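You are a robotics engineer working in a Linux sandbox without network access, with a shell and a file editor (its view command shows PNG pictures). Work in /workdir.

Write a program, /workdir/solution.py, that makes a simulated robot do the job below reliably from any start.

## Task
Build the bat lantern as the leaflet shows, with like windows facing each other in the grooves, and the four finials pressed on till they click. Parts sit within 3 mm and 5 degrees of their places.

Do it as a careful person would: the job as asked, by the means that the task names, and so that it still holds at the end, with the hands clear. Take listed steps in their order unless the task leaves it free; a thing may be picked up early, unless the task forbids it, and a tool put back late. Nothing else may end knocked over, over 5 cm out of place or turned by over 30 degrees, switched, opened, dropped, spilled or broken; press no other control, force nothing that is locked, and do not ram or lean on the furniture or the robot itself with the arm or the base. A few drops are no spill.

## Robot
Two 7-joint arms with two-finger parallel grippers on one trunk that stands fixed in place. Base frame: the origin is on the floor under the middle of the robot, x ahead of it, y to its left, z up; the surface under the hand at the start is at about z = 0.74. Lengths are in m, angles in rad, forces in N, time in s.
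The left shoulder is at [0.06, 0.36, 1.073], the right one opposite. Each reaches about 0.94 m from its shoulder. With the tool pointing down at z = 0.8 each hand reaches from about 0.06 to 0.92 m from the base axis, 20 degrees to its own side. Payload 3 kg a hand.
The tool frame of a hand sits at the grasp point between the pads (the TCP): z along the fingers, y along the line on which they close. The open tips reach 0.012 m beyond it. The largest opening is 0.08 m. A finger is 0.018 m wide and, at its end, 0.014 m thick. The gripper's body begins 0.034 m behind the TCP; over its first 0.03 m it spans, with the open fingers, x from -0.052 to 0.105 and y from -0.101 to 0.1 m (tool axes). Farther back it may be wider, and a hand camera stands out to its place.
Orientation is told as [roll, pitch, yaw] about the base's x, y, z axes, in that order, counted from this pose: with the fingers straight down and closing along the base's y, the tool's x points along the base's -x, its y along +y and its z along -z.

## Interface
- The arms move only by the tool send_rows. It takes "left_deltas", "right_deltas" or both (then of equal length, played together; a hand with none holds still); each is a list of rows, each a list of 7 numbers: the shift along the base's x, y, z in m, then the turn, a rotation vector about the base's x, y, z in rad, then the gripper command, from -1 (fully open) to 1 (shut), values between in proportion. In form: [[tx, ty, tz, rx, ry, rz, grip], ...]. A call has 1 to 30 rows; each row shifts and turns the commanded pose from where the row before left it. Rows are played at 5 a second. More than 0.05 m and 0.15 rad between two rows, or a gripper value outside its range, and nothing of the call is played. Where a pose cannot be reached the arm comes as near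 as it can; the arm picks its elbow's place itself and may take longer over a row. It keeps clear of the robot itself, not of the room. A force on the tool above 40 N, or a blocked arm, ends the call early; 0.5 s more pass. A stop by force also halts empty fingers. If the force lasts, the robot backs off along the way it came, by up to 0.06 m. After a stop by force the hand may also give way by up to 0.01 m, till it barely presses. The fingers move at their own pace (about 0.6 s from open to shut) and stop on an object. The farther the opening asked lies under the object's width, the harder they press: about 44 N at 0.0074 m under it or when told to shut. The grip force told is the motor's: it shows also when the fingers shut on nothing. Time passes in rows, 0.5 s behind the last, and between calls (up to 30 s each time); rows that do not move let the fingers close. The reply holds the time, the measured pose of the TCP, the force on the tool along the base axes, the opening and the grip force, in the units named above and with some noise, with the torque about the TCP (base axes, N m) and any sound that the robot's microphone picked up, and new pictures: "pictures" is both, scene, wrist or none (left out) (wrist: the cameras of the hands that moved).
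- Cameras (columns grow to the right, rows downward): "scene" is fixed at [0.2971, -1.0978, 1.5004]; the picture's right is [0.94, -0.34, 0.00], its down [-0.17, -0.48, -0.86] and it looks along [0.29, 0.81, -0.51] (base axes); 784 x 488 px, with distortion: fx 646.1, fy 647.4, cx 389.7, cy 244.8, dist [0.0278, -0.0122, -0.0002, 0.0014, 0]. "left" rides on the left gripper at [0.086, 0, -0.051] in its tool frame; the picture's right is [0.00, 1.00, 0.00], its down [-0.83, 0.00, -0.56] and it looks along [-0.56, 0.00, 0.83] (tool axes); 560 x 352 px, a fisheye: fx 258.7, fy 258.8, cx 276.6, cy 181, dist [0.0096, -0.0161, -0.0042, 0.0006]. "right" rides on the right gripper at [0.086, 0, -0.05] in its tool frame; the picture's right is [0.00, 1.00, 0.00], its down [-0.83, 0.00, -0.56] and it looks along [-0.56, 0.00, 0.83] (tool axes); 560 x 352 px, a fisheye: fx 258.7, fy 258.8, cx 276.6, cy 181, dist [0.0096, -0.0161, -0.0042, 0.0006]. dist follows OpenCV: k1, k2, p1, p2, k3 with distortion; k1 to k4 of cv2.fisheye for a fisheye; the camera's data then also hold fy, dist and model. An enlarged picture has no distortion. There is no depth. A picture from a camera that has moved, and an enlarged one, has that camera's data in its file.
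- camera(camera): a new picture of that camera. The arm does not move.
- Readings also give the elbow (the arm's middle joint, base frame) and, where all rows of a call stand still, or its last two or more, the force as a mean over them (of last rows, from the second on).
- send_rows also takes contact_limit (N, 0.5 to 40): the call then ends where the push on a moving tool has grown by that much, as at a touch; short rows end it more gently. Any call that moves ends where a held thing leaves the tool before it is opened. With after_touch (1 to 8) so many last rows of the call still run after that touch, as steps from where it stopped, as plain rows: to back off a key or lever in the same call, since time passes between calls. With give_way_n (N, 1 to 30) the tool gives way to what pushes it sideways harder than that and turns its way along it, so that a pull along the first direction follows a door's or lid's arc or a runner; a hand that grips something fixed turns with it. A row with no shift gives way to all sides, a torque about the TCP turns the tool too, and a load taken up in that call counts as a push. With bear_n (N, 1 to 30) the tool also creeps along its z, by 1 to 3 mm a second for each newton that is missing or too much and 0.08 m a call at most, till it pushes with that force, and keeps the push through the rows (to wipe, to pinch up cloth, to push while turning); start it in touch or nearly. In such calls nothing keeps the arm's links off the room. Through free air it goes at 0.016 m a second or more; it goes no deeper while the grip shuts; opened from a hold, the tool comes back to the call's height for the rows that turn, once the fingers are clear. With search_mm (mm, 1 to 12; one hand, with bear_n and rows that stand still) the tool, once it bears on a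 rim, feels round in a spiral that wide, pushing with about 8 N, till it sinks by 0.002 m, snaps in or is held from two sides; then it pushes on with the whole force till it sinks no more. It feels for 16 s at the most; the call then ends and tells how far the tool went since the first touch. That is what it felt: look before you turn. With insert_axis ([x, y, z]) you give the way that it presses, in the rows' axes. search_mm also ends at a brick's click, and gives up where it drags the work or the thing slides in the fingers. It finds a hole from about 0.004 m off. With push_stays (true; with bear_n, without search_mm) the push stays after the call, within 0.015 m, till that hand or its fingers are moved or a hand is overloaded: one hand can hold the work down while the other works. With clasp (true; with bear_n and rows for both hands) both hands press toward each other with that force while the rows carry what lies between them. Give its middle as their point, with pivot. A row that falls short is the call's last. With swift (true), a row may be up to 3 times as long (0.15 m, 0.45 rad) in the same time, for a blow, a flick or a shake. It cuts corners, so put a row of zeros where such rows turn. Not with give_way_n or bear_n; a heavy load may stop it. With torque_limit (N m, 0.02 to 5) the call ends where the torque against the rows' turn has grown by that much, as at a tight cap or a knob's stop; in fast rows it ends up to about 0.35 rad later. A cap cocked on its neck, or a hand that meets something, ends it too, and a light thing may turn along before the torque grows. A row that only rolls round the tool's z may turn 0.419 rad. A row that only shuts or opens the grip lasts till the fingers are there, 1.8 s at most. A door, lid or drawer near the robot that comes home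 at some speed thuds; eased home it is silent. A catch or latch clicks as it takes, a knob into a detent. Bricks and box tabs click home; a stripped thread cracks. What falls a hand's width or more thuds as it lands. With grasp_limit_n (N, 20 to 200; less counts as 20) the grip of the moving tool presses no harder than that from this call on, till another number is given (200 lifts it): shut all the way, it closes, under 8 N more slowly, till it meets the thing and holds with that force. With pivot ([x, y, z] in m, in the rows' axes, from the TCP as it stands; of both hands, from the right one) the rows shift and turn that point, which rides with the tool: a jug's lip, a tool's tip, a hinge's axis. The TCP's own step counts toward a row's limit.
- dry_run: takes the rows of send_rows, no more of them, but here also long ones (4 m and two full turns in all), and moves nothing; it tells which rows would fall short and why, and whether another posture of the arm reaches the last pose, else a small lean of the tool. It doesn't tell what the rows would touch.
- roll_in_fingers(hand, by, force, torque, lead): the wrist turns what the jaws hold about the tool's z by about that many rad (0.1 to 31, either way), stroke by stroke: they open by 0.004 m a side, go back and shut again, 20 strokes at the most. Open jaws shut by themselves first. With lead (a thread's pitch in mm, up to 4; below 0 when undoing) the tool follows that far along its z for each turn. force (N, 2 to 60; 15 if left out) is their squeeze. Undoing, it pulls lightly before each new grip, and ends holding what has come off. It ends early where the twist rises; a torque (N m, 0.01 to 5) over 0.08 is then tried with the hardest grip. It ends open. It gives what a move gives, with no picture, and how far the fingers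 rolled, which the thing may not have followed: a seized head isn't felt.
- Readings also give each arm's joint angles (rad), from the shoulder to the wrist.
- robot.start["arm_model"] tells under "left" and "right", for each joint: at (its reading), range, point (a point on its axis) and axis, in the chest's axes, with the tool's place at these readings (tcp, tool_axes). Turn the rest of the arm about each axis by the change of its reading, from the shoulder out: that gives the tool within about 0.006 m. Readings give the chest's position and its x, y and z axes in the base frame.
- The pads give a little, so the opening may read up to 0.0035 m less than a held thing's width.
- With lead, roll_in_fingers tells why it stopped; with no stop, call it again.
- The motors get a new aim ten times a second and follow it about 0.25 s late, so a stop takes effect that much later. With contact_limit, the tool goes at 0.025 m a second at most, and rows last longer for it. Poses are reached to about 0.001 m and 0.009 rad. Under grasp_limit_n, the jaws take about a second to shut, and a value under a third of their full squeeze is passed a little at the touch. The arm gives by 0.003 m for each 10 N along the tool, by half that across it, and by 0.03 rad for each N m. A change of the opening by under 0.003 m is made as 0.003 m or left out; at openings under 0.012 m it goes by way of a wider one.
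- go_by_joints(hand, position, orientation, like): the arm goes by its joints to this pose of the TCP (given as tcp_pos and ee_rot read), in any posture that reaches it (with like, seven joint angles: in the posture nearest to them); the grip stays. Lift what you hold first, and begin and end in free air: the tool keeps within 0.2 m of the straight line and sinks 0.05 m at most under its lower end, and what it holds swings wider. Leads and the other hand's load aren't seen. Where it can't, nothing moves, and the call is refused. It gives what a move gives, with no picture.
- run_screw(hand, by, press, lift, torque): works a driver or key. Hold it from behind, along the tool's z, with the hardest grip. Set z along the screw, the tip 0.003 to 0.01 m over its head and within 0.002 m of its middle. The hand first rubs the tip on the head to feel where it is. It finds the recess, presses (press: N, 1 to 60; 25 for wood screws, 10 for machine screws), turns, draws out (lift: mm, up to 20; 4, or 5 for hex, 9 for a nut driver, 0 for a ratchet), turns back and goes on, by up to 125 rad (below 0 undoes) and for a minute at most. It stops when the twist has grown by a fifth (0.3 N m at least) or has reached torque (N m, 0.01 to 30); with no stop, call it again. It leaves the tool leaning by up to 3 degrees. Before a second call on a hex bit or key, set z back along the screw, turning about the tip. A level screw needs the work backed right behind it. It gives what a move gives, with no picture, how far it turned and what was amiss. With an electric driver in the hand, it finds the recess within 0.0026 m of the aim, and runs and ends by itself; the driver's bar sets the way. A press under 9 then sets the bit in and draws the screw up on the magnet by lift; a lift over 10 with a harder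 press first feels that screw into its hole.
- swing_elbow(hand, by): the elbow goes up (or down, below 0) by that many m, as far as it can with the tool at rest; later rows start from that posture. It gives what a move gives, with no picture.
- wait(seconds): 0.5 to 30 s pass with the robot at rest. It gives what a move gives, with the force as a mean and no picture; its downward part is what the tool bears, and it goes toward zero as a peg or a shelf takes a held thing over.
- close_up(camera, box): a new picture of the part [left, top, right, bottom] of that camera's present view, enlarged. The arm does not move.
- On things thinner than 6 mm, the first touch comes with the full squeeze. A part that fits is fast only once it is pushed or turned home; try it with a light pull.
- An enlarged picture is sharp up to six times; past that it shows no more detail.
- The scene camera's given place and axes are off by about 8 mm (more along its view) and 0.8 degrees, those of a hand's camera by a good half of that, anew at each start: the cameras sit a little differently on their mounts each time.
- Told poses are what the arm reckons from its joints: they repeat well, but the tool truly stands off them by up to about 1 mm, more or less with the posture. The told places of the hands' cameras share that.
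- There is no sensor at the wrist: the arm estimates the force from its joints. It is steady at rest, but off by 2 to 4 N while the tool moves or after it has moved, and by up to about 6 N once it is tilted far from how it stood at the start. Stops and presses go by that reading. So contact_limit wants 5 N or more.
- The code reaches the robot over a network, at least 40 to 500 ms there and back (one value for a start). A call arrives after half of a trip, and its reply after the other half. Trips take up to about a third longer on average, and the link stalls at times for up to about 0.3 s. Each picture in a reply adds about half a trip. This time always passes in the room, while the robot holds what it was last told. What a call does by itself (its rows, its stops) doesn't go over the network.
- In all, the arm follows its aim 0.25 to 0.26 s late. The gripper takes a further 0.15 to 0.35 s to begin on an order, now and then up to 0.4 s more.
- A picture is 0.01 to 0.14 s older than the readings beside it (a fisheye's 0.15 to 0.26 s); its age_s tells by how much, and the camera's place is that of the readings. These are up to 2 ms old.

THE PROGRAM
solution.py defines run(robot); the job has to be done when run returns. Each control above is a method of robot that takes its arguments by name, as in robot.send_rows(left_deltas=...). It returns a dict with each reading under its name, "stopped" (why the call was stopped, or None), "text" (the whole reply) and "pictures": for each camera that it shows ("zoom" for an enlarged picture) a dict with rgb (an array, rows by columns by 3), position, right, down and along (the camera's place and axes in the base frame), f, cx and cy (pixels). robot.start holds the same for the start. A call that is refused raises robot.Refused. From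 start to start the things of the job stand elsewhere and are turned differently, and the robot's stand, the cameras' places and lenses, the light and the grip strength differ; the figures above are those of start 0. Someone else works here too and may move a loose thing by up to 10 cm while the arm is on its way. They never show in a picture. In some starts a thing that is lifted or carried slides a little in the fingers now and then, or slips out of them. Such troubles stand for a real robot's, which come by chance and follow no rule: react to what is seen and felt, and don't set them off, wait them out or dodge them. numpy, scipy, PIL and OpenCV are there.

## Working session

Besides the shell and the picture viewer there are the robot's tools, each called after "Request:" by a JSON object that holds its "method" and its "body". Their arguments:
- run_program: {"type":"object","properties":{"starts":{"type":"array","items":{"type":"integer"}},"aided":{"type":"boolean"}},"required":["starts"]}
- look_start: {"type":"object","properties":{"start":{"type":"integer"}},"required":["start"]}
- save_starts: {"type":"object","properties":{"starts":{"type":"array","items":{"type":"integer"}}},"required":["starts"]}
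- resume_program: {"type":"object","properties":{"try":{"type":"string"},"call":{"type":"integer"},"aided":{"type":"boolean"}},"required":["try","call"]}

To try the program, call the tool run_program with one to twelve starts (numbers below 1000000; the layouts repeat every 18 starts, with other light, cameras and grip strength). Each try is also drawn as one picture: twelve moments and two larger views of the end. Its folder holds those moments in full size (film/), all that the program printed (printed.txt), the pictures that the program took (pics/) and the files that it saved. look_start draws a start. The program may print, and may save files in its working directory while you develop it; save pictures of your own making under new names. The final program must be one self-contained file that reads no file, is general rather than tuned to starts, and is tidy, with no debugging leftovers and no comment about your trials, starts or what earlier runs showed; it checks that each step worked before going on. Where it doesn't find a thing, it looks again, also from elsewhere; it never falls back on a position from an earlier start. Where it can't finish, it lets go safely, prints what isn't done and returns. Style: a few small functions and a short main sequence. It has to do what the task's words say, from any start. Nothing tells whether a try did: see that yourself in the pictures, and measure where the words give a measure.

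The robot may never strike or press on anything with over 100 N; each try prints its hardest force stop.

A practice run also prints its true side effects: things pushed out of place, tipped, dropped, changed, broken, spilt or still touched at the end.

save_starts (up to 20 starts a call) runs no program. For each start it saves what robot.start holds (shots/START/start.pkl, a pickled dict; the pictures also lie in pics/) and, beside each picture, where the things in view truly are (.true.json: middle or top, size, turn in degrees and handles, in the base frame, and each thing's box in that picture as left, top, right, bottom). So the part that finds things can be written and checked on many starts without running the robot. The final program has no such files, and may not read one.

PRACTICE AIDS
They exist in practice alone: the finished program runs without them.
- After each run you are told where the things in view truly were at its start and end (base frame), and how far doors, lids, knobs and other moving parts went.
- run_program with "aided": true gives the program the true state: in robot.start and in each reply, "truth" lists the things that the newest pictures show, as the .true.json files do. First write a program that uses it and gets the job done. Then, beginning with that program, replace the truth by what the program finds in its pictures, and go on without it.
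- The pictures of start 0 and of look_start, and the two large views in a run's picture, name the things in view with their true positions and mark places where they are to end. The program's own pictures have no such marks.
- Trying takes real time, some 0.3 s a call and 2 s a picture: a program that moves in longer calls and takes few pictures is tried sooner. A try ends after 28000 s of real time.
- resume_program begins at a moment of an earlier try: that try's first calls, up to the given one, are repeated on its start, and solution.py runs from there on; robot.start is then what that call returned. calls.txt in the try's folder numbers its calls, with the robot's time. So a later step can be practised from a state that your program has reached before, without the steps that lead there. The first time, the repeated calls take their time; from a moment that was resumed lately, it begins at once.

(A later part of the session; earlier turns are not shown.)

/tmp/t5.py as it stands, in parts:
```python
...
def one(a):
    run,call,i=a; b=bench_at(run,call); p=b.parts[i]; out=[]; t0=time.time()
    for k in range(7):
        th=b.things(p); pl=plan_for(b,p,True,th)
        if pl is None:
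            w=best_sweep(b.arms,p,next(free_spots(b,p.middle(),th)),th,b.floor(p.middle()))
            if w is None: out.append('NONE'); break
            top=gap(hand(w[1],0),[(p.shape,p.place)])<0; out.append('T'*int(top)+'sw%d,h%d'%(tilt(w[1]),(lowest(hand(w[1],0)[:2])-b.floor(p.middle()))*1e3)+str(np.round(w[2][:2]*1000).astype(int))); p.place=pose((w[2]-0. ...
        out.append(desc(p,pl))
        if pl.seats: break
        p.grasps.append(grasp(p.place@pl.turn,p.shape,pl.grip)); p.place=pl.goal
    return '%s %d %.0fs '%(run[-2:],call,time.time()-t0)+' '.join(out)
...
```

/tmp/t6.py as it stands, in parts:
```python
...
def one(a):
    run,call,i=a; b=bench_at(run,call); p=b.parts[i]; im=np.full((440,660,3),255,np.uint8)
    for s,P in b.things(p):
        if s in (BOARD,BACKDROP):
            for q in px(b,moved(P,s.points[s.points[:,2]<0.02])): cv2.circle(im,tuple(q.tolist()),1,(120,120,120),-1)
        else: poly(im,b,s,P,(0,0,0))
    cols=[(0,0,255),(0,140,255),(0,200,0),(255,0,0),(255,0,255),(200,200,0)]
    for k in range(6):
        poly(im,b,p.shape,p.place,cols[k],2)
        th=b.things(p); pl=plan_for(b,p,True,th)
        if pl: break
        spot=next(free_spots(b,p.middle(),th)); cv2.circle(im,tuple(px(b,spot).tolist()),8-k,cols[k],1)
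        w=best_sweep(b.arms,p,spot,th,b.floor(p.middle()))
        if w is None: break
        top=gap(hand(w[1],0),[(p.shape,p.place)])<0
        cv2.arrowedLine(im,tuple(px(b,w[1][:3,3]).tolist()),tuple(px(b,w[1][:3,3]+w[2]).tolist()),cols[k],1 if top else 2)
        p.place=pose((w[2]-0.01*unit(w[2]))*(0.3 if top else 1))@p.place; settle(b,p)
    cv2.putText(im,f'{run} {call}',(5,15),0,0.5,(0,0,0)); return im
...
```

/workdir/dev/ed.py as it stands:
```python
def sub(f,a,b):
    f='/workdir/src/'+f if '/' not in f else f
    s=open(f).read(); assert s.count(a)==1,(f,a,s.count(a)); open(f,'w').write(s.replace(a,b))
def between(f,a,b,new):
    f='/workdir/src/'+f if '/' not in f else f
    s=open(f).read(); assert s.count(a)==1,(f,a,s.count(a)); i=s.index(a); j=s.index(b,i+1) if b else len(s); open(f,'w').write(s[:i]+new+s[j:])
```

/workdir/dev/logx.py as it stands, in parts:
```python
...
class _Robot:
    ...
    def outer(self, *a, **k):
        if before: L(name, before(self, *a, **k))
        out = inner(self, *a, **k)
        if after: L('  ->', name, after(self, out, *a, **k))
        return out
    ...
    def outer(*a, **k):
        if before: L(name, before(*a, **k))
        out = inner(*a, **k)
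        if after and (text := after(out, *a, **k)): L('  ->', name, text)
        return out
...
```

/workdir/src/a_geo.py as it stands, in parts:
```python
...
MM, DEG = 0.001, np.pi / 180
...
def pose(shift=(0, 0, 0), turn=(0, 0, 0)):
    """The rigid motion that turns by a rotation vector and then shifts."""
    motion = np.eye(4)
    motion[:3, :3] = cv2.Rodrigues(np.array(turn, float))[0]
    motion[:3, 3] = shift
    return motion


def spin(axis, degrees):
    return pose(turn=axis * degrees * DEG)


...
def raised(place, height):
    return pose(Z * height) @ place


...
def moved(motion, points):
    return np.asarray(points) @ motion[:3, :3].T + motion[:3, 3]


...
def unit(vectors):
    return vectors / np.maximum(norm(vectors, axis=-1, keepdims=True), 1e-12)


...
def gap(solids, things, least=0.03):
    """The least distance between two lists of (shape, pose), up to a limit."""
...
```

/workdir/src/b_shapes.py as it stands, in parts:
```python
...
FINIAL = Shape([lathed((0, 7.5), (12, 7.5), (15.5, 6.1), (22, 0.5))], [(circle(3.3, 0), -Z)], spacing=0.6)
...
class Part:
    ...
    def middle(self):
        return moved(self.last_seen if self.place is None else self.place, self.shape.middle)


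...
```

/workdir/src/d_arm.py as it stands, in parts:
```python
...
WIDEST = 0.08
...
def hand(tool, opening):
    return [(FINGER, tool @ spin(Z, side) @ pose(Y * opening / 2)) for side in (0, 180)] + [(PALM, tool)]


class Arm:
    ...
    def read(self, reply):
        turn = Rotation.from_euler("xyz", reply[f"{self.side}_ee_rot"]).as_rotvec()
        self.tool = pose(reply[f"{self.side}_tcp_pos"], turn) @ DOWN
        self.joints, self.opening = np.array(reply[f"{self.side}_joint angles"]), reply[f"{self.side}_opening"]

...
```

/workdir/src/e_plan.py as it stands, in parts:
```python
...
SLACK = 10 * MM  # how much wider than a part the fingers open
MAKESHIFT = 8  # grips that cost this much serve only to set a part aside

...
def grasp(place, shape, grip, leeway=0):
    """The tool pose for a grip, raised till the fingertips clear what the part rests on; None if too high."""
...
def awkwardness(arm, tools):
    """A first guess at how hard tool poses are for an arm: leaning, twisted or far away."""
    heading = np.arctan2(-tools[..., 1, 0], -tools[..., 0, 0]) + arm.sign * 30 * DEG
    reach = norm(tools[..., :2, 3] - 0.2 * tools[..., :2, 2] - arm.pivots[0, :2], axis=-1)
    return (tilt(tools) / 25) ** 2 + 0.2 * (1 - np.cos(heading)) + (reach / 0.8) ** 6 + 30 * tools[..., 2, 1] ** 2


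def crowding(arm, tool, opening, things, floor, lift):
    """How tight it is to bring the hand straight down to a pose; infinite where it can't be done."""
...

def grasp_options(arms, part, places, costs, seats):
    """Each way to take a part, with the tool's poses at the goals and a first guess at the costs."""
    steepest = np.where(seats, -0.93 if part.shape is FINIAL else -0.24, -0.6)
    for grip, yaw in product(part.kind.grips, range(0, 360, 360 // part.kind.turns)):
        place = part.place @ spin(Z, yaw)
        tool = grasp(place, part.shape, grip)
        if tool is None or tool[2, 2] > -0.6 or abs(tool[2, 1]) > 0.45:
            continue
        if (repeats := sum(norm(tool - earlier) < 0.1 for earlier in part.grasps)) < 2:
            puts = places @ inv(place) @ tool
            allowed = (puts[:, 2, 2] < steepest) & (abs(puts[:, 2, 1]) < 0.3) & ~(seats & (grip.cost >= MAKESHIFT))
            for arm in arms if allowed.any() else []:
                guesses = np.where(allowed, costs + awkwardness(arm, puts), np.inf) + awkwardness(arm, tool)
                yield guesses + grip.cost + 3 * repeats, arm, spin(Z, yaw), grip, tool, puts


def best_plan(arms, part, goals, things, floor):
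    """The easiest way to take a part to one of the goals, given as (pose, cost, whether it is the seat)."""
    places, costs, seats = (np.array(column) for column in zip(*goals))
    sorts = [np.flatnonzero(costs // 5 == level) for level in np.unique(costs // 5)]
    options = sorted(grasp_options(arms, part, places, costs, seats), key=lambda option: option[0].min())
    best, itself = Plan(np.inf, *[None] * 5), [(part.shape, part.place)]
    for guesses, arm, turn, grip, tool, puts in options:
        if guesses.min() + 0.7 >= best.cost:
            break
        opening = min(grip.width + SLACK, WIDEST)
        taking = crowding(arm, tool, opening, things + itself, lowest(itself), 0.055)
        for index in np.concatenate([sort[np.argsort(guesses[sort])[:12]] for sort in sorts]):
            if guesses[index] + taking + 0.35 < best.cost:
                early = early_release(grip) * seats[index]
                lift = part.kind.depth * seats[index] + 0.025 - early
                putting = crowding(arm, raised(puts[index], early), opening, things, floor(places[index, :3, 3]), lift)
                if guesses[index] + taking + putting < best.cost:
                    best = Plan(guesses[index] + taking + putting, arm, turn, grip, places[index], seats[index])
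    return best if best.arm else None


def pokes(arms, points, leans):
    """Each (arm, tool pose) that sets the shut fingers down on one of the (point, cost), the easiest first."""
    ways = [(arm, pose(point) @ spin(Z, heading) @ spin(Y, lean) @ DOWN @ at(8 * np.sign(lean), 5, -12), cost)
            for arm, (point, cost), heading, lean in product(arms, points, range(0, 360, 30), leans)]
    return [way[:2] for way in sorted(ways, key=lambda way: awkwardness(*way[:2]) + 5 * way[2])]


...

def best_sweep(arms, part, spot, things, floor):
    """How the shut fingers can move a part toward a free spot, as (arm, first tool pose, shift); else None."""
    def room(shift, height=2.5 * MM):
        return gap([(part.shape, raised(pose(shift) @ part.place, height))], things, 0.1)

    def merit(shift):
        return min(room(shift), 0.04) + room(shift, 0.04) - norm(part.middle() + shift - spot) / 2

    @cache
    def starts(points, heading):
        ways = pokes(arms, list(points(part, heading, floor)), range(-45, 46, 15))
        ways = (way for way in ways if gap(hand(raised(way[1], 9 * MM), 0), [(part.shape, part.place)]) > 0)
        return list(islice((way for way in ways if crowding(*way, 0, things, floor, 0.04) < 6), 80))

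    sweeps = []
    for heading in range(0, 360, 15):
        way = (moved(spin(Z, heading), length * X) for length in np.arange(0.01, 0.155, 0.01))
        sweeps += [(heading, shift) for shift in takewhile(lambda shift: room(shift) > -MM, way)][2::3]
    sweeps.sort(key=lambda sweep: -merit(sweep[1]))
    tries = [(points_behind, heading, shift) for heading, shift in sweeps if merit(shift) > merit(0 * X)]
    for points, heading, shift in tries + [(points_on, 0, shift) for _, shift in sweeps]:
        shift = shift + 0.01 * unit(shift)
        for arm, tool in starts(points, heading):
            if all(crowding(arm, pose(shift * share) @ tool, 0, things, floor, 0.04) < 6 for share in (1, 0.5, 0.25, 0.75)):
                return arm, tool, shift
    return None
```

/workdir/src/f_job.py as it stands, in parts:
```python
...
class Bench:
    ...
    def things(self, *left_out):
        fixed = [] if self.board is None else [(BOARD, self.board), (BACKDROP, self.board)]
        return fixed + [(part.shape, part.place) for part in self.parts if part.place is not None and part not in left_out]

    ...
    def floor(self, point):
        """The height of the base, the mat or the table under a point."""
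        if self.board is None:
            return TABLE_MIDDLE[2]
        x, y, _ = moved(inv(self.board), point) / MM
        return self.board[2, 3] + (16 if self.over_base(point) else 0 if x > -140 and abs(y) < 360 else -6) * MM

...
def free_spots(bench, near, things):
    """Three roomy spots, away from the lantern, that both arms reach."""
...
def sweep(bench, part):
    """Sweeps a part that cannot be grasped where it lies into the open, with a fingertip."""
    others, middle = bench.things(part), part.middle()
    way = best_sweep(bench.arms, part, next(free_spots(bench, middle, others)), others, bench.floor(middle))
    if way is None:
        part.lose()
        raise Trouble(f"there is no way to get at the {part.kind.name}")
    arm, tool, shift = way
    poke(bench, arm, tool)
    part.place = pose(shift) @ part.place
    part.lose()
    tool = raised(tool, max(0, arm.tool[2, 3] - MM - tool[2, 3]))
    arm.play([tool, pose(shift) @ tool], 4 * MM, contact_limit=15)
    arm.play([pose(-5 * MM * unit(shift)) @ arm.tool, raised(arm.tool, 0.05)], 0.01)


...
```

View /tmp/m.png

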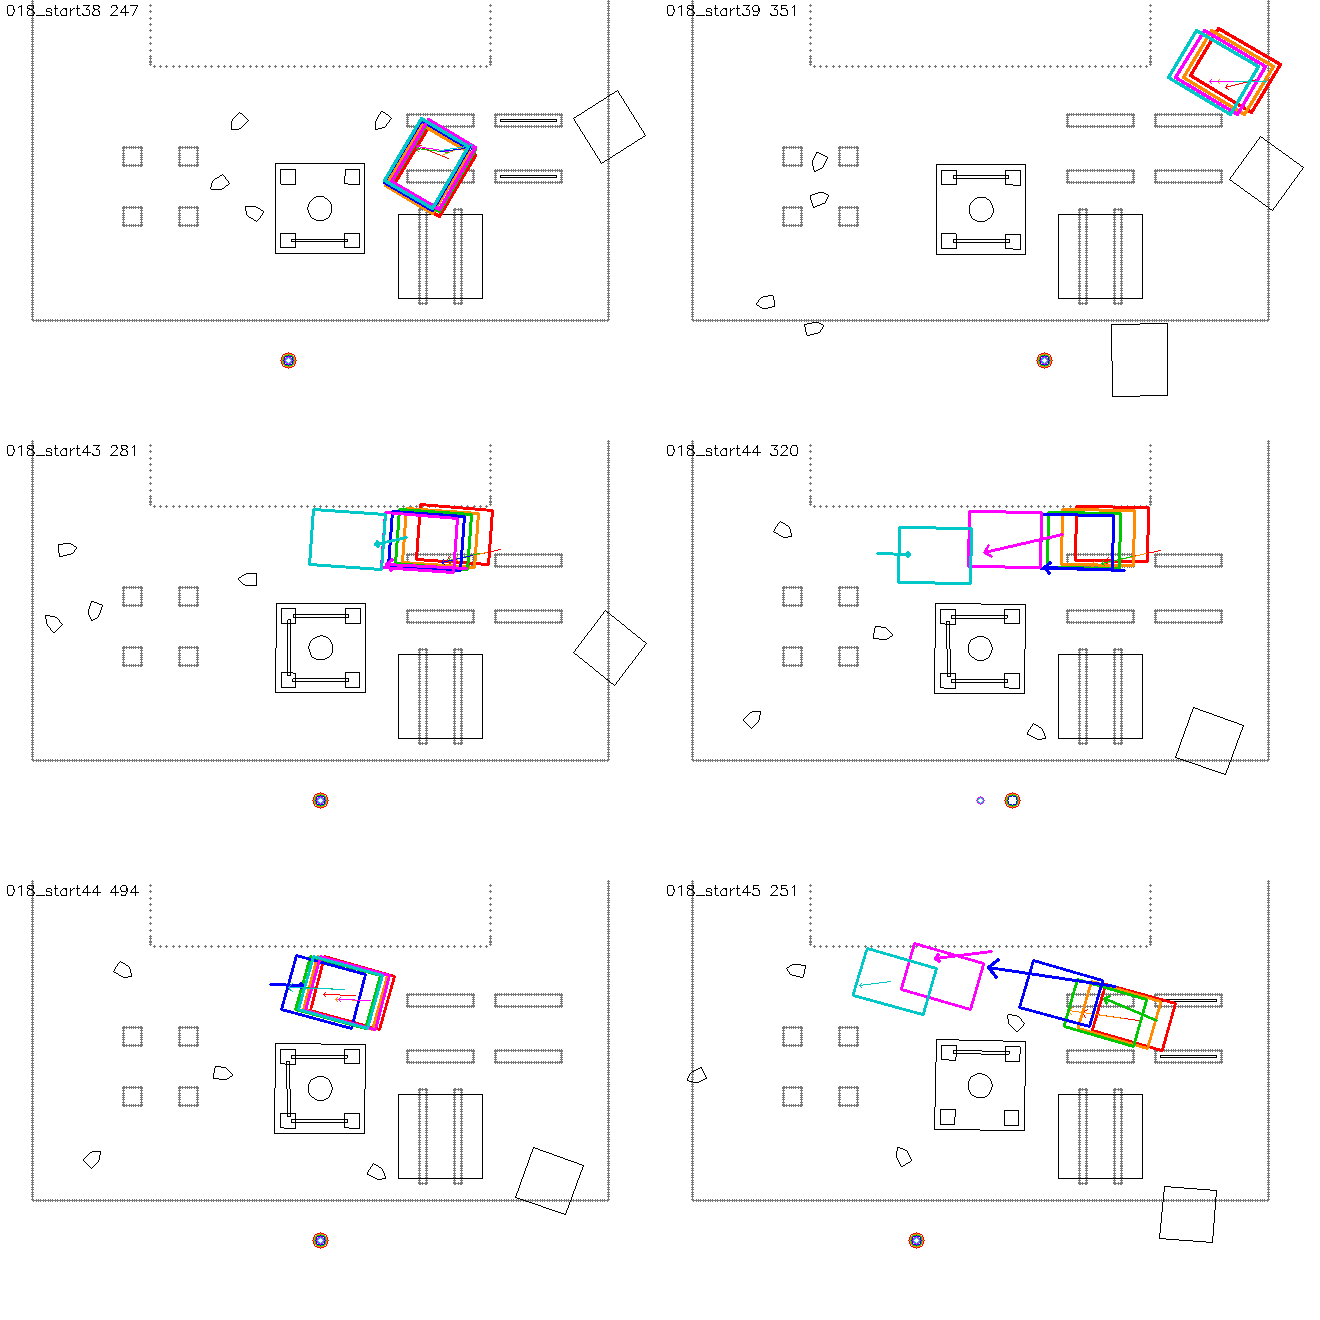

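```bash
cd /workdir && cat > /tmp/e6.py <<'E'
exec(open('/workdir/dev/ed.py').read())
between('e_plan.py','def grasp_options(','def best_plan(','''def grasps(part):
    """Each (grip, turn of the part, tool pose) that takes a part from above."""
    for grip, yaw in product(part.kind.grips, range(0, 360, 360 // part.kind.turns)):
        tool = grasp(part.place @ spin(Z, yaw), part.shape, grip)
        if tool is not None and tool[2, 2] < -0.6 and abs(tool[2, 1]) < 0.45:
            yield grip, spin(Z, yaw), tool


def grasp_options(arms, part, places, costs, seats):
    """Each grasp that has not been tried twice, with the tool's poses at the goals and a first guess at the costs."""
    steepest = np.where(seats, -0.93 if part.shape is FINIAL else -0.24, -0.6)
    for grip, turn, tool in grasps(part):
        puts = places @ inv(part.place @ turn) @ tool
        allowed = (puts[:, 2, 2] < steepest) & (abs(puts[:, 2, 1]) < 0.3) & ~(seats & (grip.cost >= MAKESHIFT))
        repeats = sum(norm(tool - earlier) < 0.1 for earlier in part.grasps)
        for arm in arms if allowed.any() and repeats < 2 else []:
            guesses = np.where(allowed, costs + awkwardness(arm, puts), np.inf) + awkwardness(arm, tool)
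            yield guesses + grip.cost + 3 * repeats, arm, turn, grip, tool, puts


''')
between('e_plan.py','def best_sweep(',None,'''def way_out(arms, part, things, floor, free):
    """The shortest chain of free shifts that takes a part to where it can be grasped or will topple; else None."""
    ways = [(arm, tool, min(grip.width + SLACK, WIDEST)) for grip, _, tool in grasps(part) for arm in arms]
    steps = sorted(product((-1, 0, 1), (-1, 0, 1), [0]), key=norm)
    paths, reached = [np.zeros((1, 3))], {(0, 0, 0)}
    for path in paths:
        motion = pose(path[-1] * CELL)
        if len(path) > 2 and (any(crowding(arm, motion @ tool, opening, things, floor, 0.055) < 2 for arm, tool, opening in ways)
                              or not ways and gap([(part.shape, motion @ part.place)], things) > 0.025):
            return path * CELL
        for cell in path[-1] + steps if len(path) < 22 else []:
            if tuple(cell) not in reached and free(cell * CELL):
                paths.append(np.r_[path, [cell]])
            reached.add(tuple(cell))
    return None


def sweeps(arms, part, things, floor):
    """Each (heading, shift) that brings a part nearer its way out, the best first: round low things, else over them."""
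    for height in (2.5 * MM, 18 * MM):
        def free(shift):
            return gap([(part.shape, raised(pose(shift) @ part.place, height))], things) > -MM

        if (path := way_out(arms, part, things, floor, free)) is not None:
            def left(shift):
                return (2 * norm(path - shift, axis=1) - CELL * np.arange(len(path))).min()

            shifts = [(heading, shift) for heading in range(0, 360, 15)
                      for shift in takewhile(free, np.outer(np.arange(1, 11) * CELL, moved(spin(Z, heading), X)))]
            return sorted((sweep for sweep in shifts if left(sweep[1]) < -CELL), key=lambda sweep: left(sweep[1]))
    return []


def best_sweep(arms, part, things, floor):
    """How the shut fingers can move a part toward the open, as (arm, first tool pose, shift); else None."""
    @cache
    def starts(points, heading):
        ways = pokes(arms, list(points(part, heading, floor)), range(-45, 46, 15))
        ways = (way for way in ways if gap(hand(raised(way[1], 9 * MM), 0), [(part.shape, part.place)]) > 0)
        return list(islice((way for way in ways if crowding(*way, 0, things, floor, 0.04) < 6), 80))

    for points, (heading, shift) in product((points_behind, points_on), sweeps(arms, part, things, floor)):
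        shift = shift + CELL * unit(shift)
        for arm, tool in starts(points, heading * (points is points_behind)):
            if all(crowding(arm, pose(shift * share) @ tool, 0, things, floor, 0.04) < 6 for share in (1, 0.5, 0.25, 0.75)):
                return arm, tool, shift
    return None
''')
sub('e_plan.py','MAKESHIFT = 8','CELL = 15 * MM  # the step in which ways across the table are searched\nMAKESHIFT = 8')
sub('f_job.py','''    others, middle = bench.things(part), part.middle()
    way = best_sweep(bench.arms, part, next(free_spots(bench, middle, others)), others, bench.floor(middle))
''','''    way = best_sweep(bench.arms, part, bench.things(part), bench.floor(part.middle()))
''')
E
python3 /tmp/e6.py; sed -i "s/best_sweep(b.arms,p,next(free_spots(b,p.middle(),th)),th,/best_sweep(b.arms,p,th,/; s/0.01\*unit/0.012*unit/" /tmp/t5.py; sed -i "s/best_sweep(b.arms,p,spot,th,/best_sweep(b.arms,p,th,/; /spot=next/d" /tmp/t6.py;  timeout 560 python3 /tmp/t5.py
```

```text
41 339 0s batE:l-179/-14>-179/74(20.1)
36 186 17s NONE
38 181 9s NONE
38 247 15s Tsw14,h15[ 16 -58] sw29,h15[-45   0] batE:r-39/-22>0/-14*(32.6) batE:l0/45>-7/-45(13.8)
38 330 6s sw14,h13[23 39] batE:r142/-7>0/-14*(28.7) batE:l179/45>-7/-45(12.6)
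39 238 7s sw30,h16[-117 -117] sw0,h13[-38 -65] staE:r-113/45>89/-45(12.0)
39 351 62s sw29,h-2[  0 -60] Tsw29,h3[-39 -23] Tsw29,h3[-39 -23] staE:r-120/45>90/-45(13.5)
41 537 1s sw0,h80[23 39] batE:l-19/-5>0/0(4.5)
41 881 5s Tsw44,h22[-42  42] NONE
41 924 18s sw30,h-2[43 12] sw29,h-2[-72  19] sw0,h-2[45  0] batE:l-159/-15>-179/74(16.5)
42 377 5s sw44,h12[-165    0] staE:l-173/45>-93/-45(11.8)
42 667 2s sw0,h13[ -27 -101] staE:r49/0>180/0*(30.2) staE:l0/45>-93/-45(11.0)
43 281 6s sw0,h13[   0 -165] sw0,h13[   0 -135] staE:r88/29>92/-60(12.6)
44 320 5s sw0,h13[   0 -105] sw0,h13[ 65 -38] staE:r91/-14>0/-14*(27.1) staE:l0/29>-87/-59(15.0)
44 399 4s Tsw0,h13[-39 -23] staE:r73/-5>0/-14*(31.0) staE:l0/29>-87/-59(15.0)
44 494 12s sw14,h-2[ 0 90] sw0,h-2[ 0 45] NONE
45 251 20s Tsw14,h31[-52  30] sw14,h31[-143   82] Tsw14,h31[-130   75] Tsw14,h31[-87  23] Tsw14,h31[-75   0] sw14,h-2[-45   0] batE:l-112/0>0/0*(31.4)
45 473 1s NONE
45 570 4s NONE
47 302 8s NONE
47 335 9s NONE
```

```bash
cd /workdir && wc -l src/*.py && cat src/e_plan.py
```

```text
  173 src/a_geo.py
  118 src/b_shapes.py
  228 src/c_see.py
  192 src/d_arm.py
  165 src/e_plan.py
  476 src/f_job.py
 1352 total


# ---------------------------------------------------------------- planning

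Plan = namedtuple("Plan", "cost arm turn grip goal seats")
SLACK = 10 * MM  # how much wider than a part the fingers open
CELL = 15 * MM  # the step in which ways across the table are searched
MAKESHIFT = 8  # grips that cost this much serve only to set a part aside


def by_edges(grip):
    """Whether a grip spans a whole window."""
    return grip.width > 0.06


def early_release(grip):
    """A window held by its edges is let go this far above its seat, before the fingers meet the pins."""
    return 0.122 - grip.site[2, 3] if by_edges(grip) else 0


def grasp(place, shape, grip, leeway=0):
    """The tool pose for a grip, raised till the fingertips clear what the part rests on; None if too high."""
    pad = (8, 3, 12.6) if by_edges(grip) else (6.8, 3, 10.4)
    site = place @ grip.site
    tool = site @ pose(-3.5 * MM * Z)
    tips = lowest(hand(tool, grip.width + SLACK)[:2])
    tool = raised(tool, max(0, lowest([(shape, place)]) + grip.clearance - tips))
    return tool if (abs(moved(inv(tool), site[:3, 3])) < np.array(pad) * MM + leeway).all() else None


def awkwardness(arm, tools):
    """A first guess at how hard tool poses are for an arm: leaning, twisted or far away."""
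    heading = np.arctan2(-tools[..., 1, 0], -tools[..., 0, 0]) + arm.sign * 30 * DEG
    reach = norm(tools[..., :2, 3] - 0.2 * tools[..., :2, 2] - arm.pivots[0, :2], axis=-1)
    return (tilt(tools) / 25) ** 2 + 0.2 * (1 - np.cos(heading)) + (reach / 0.8) ** 6 + 30 * tools[..., 2, 1] ** 2


def crowding(arm, tool, opening, things, floor, lift):
    """How tight it is to bring the hand straight down to a pose; infinite where it can't be done."""
    room = lowest([(PALM, tool)]) - floor - 2 * MM
    for height in (0, 0.015, 0.03, 0.06, 0.1):
        room = gap(hand(raised(tool, height), opening), things, min(room, 0.015)) if room > MM else 0
    postures = [arm.posture(raised(tool, height)) for height in (0, lift) if room > MM]
    if not postures or any(joints is None for joints in postures):
        return np.inf
    wrist = arm.forward(postures[0])[2][4:5]
    clear = all(shape.distance(moved(inv(place), wrist))[0] > 0.075 for shape, place in things)
    return 5 * MM / room + postures[0][4] ** 2 / 4 if clear and wrist[0, 2] > floor + 0.08 else np.inf


def grasps(part):
    """Each (grip, turn of the part, tool pose) that takes a part from above."""
    for grip, yaw in product(part.kind.grips, range(0, 360, 360 // part.kind.turns)):
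        tool = grasp(part.place @ spin(Z, yaw), part.shape, grip)
        if tool is not None and tool[2, 2] < -0.6 and abs(tool[2, 1]) < 0.45:
            yield grip, spin(Z, yaw), tool


def grasp_options(arms, part, places, costs, seats):
    """Each grasp that has not been tried twice, with the tool's poses at the goals and a first guess at the costs."""
    steepest = np.where(seats, -0.93 if part.shape is FINIAL else -0.24, -0.6)
    for grip, turn, tool in grasps(part):
        puts = places @ inv(part.place @ turn) @ tool
        allowed = (puts[:, 2, 2] < steepest) & (abs(puts[:, 2, 1]) < 0.3) & ~(seats & (grip.cost >= MAKESHIFT))
        repeats = sum(norm(tool - earlier) < 0.1 for earlier in part.grasps)
        for arm in arms if allowed.any() and repeats < 2 else []:
            guesses = np.where(allowed, costs + awkwardness(arm, puts), np.inf) + awkwardness(arm, tool)
            yield guesses + grip.cost + 3 * repeats, arm, turn, grip, tool, puts


def best_plan(arms, part, goals, things, floor):
    """The easiest way to take a part to one of the goals, given as (pose, cost, whether it is the seat)."""
    places, costs, seats = (np.array(column) for column in zip(*goals))
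    sorts = [np.flatnonzero(costs // 5 == level) for level in np.unique(costs // 5)]
    options = sorted(grasp_options(arms, part, places, costs, seats), key=lambda option: option[0].min())
    best, itself = Plan(np.inf, *[None] * 5), [(part.shape, part.place)]
    for guesses, arm, turn, grip, tool, puts in options:
        if guesses.min() + 0.7 >= best.cost:
            break
        opening = min(grip.width + SLACK, WIDEST)
        taking = crowding(arm, tool, opening, things + itself, lowest(itself), 0.055)
        for index in np.concatenate([sort[np.argsort(guesses[sort])[:12]] for sort in sorts]):
            if guesses[index] + taking + 0.35 < best.cost:
                early = early_release(grip) * seats[index]
                lift = part.kind.depth * seats[index] + 0.025 - early
                putting = crowding(arm, raised(puts[index], early), opening, things, floor(places[index, :3, 3]), lift)
                if guesses[index] + taking + putting < best.cost:
                    best = Plan(guesses[index] + taking + putting, arm, turn, grip, places[index], seats[index])
    return best if best.arm else None


def pokes(arms, points, leans):
    """Each (arm, tool pose) that sets the shut fingers down on one of the (point, cost), the easiest first."""
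    ways = [(arm, pose(point) @ spin(Z, heading) @ spin(Y, lean) @ DOWN @ at(8 * np.sign(lean), 5, -12), cost)
            for arm, (point, cost), heading, lean in product(arms, points, range(0, 360, 30), leans)]
    return [way[:2] for way in sorted(ways, key=lambda way: awkwardness(*way[:2]) + 5 * way[2])]


def points_behind(part, heading, floor):
    """From where a fingertip can sweep into a part: on the floor, over the holders or near the part's top."""
    cloud = moved(part.place, part.shape.cloud)
    top = cloud[:, 2].max()
    heights = {floor - 2 * MM, floor + 13.5 * MM, max(top - 8 * MM, floor + 13.5 * MM)}
    for height, aside in product([height for height in heights if height < top - 3 * MM], (0, -0.3, 0.3, -0.6, 0.6)):
        above = moved(spin(Z, -heading), cloud[cloud[:, 2] > height + MM] * (1, 1, 0))
        line = above.mean(0) + aside * np.ptp(above[:, 1]) / 2 * Y - np.outer(np.arange(0.1, 0, -0.002), X)
        yield moved(spin(Z, heading), line[np.argmax(KDTree(above).query(line)[0] < 0.022)]) + height * Z, abs(aside)


def points_on(part, heading, floor):
    """Where a fingertip can press on a part to draw it along, which it follows only in part."""
    for aside in (0, -0.55, 0.55):
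        inner = moved(part.place, part.shape.middle + aside * part.shape.half * Z)
        line = inner + np.outer(np.arange(0.06, -0.001, -0.0005), Z)
        for point in line[part.shape.distance(moved(inv(part.place), line)) < 0][:1]:
            yield point - 3 * MM * Z, abs(aside)


def way_out(arms, part, things, floor, free):
    """The shortest chain of free shifts that takes a part to where it can be grasped or will topple; else None."""
    ways = [(arm, tool, min(grip.width + SLACK, WIDEST)) for grip, _, tool in grasps(part) for arm in arms]
    steps = sorted(product((-1, 0, 1), (-1, 0, 1), [0]), key=norm)
    paths, reached = [np.zeros((1, 3))], {(0, 0, 0)}
    for path in paths:
        motion = pose(path[-1] * CELL)
        if len(path) > 2 and (any(crowding(arm, motion @ tool, opening, things, floor, 0.055) < 2 for arm, tool, opening in ways)
                              or not ways and gap([(part.shape, motion @ part.place)], things) > 0.025):
            return path * CELL
        for cell in path[-1] + steps if len(path) < 22 else []:
            if tuple(cell) not in reached and free(cell * CELL):
                paths.append(np.r_[path, [cell]])
            reached.add(tuple(cell))
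    return None


def sweeps(arms, part, things, floor):
    """Each (heading, shift) that brings a part nearer its way out, the best first: round low things, else over them."""
    for height in (2.5 * MM, 18 * MM):
        def free(shift):
            return gap([(part.shape, raised(pose(shift) @ part.place, height))], things) > -MM

        if (path := way_out(arms, part, things, floor, free)) is not None:
            def left(shift):
                return (2 * norm(path - shift, axis=1) - CELL * np.arange(len(path))).min()

            shifts = [(heading, shift) for heading in range(0, 360, 15)
                      for shift in takewhile(free, np.outer(np.arange(1, 11) * CELL, moved(spin(Z, heading), X)))]
            return sorted((sweep for sweep in shifts if left(sweep[1]) < -CELL), key=lambda sweep: left(sweep[1]))
    return []


def best_sweep(arms, part, things, floor):
    """How the shut fingers can move a part toward the open, as (arm, first tool pose, shift); else None."""
    @cache
    def starts(points, heading):
        ways = pokes(arms, list(points(part, heading, floor)), range(-45, 46, 15))
        ways = (way for way in ways if gap(hand(raised(way[1], 9 * MM), 0), [(part.shape, part.place)]) > 0)
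        return list(islice((way for way in ways if crowding(*way, 0, things, floor, 0.04) < 6), 80))

    for points, (heading, shift) in product((points_behind, points_on), sweeps(arms, part, things, floor)):
        shift = shift + CELL * unit(shift)
        for arm, tool in starts(points, heading * (points is points_behind)):
            if all(crowding(arm, pose(shift * share) @ tool, 0, things, floor, 0.04) < 6 for share in (1, 0.5, 0.25, 0.75)):
                return arm, tool, shift
    return None
```

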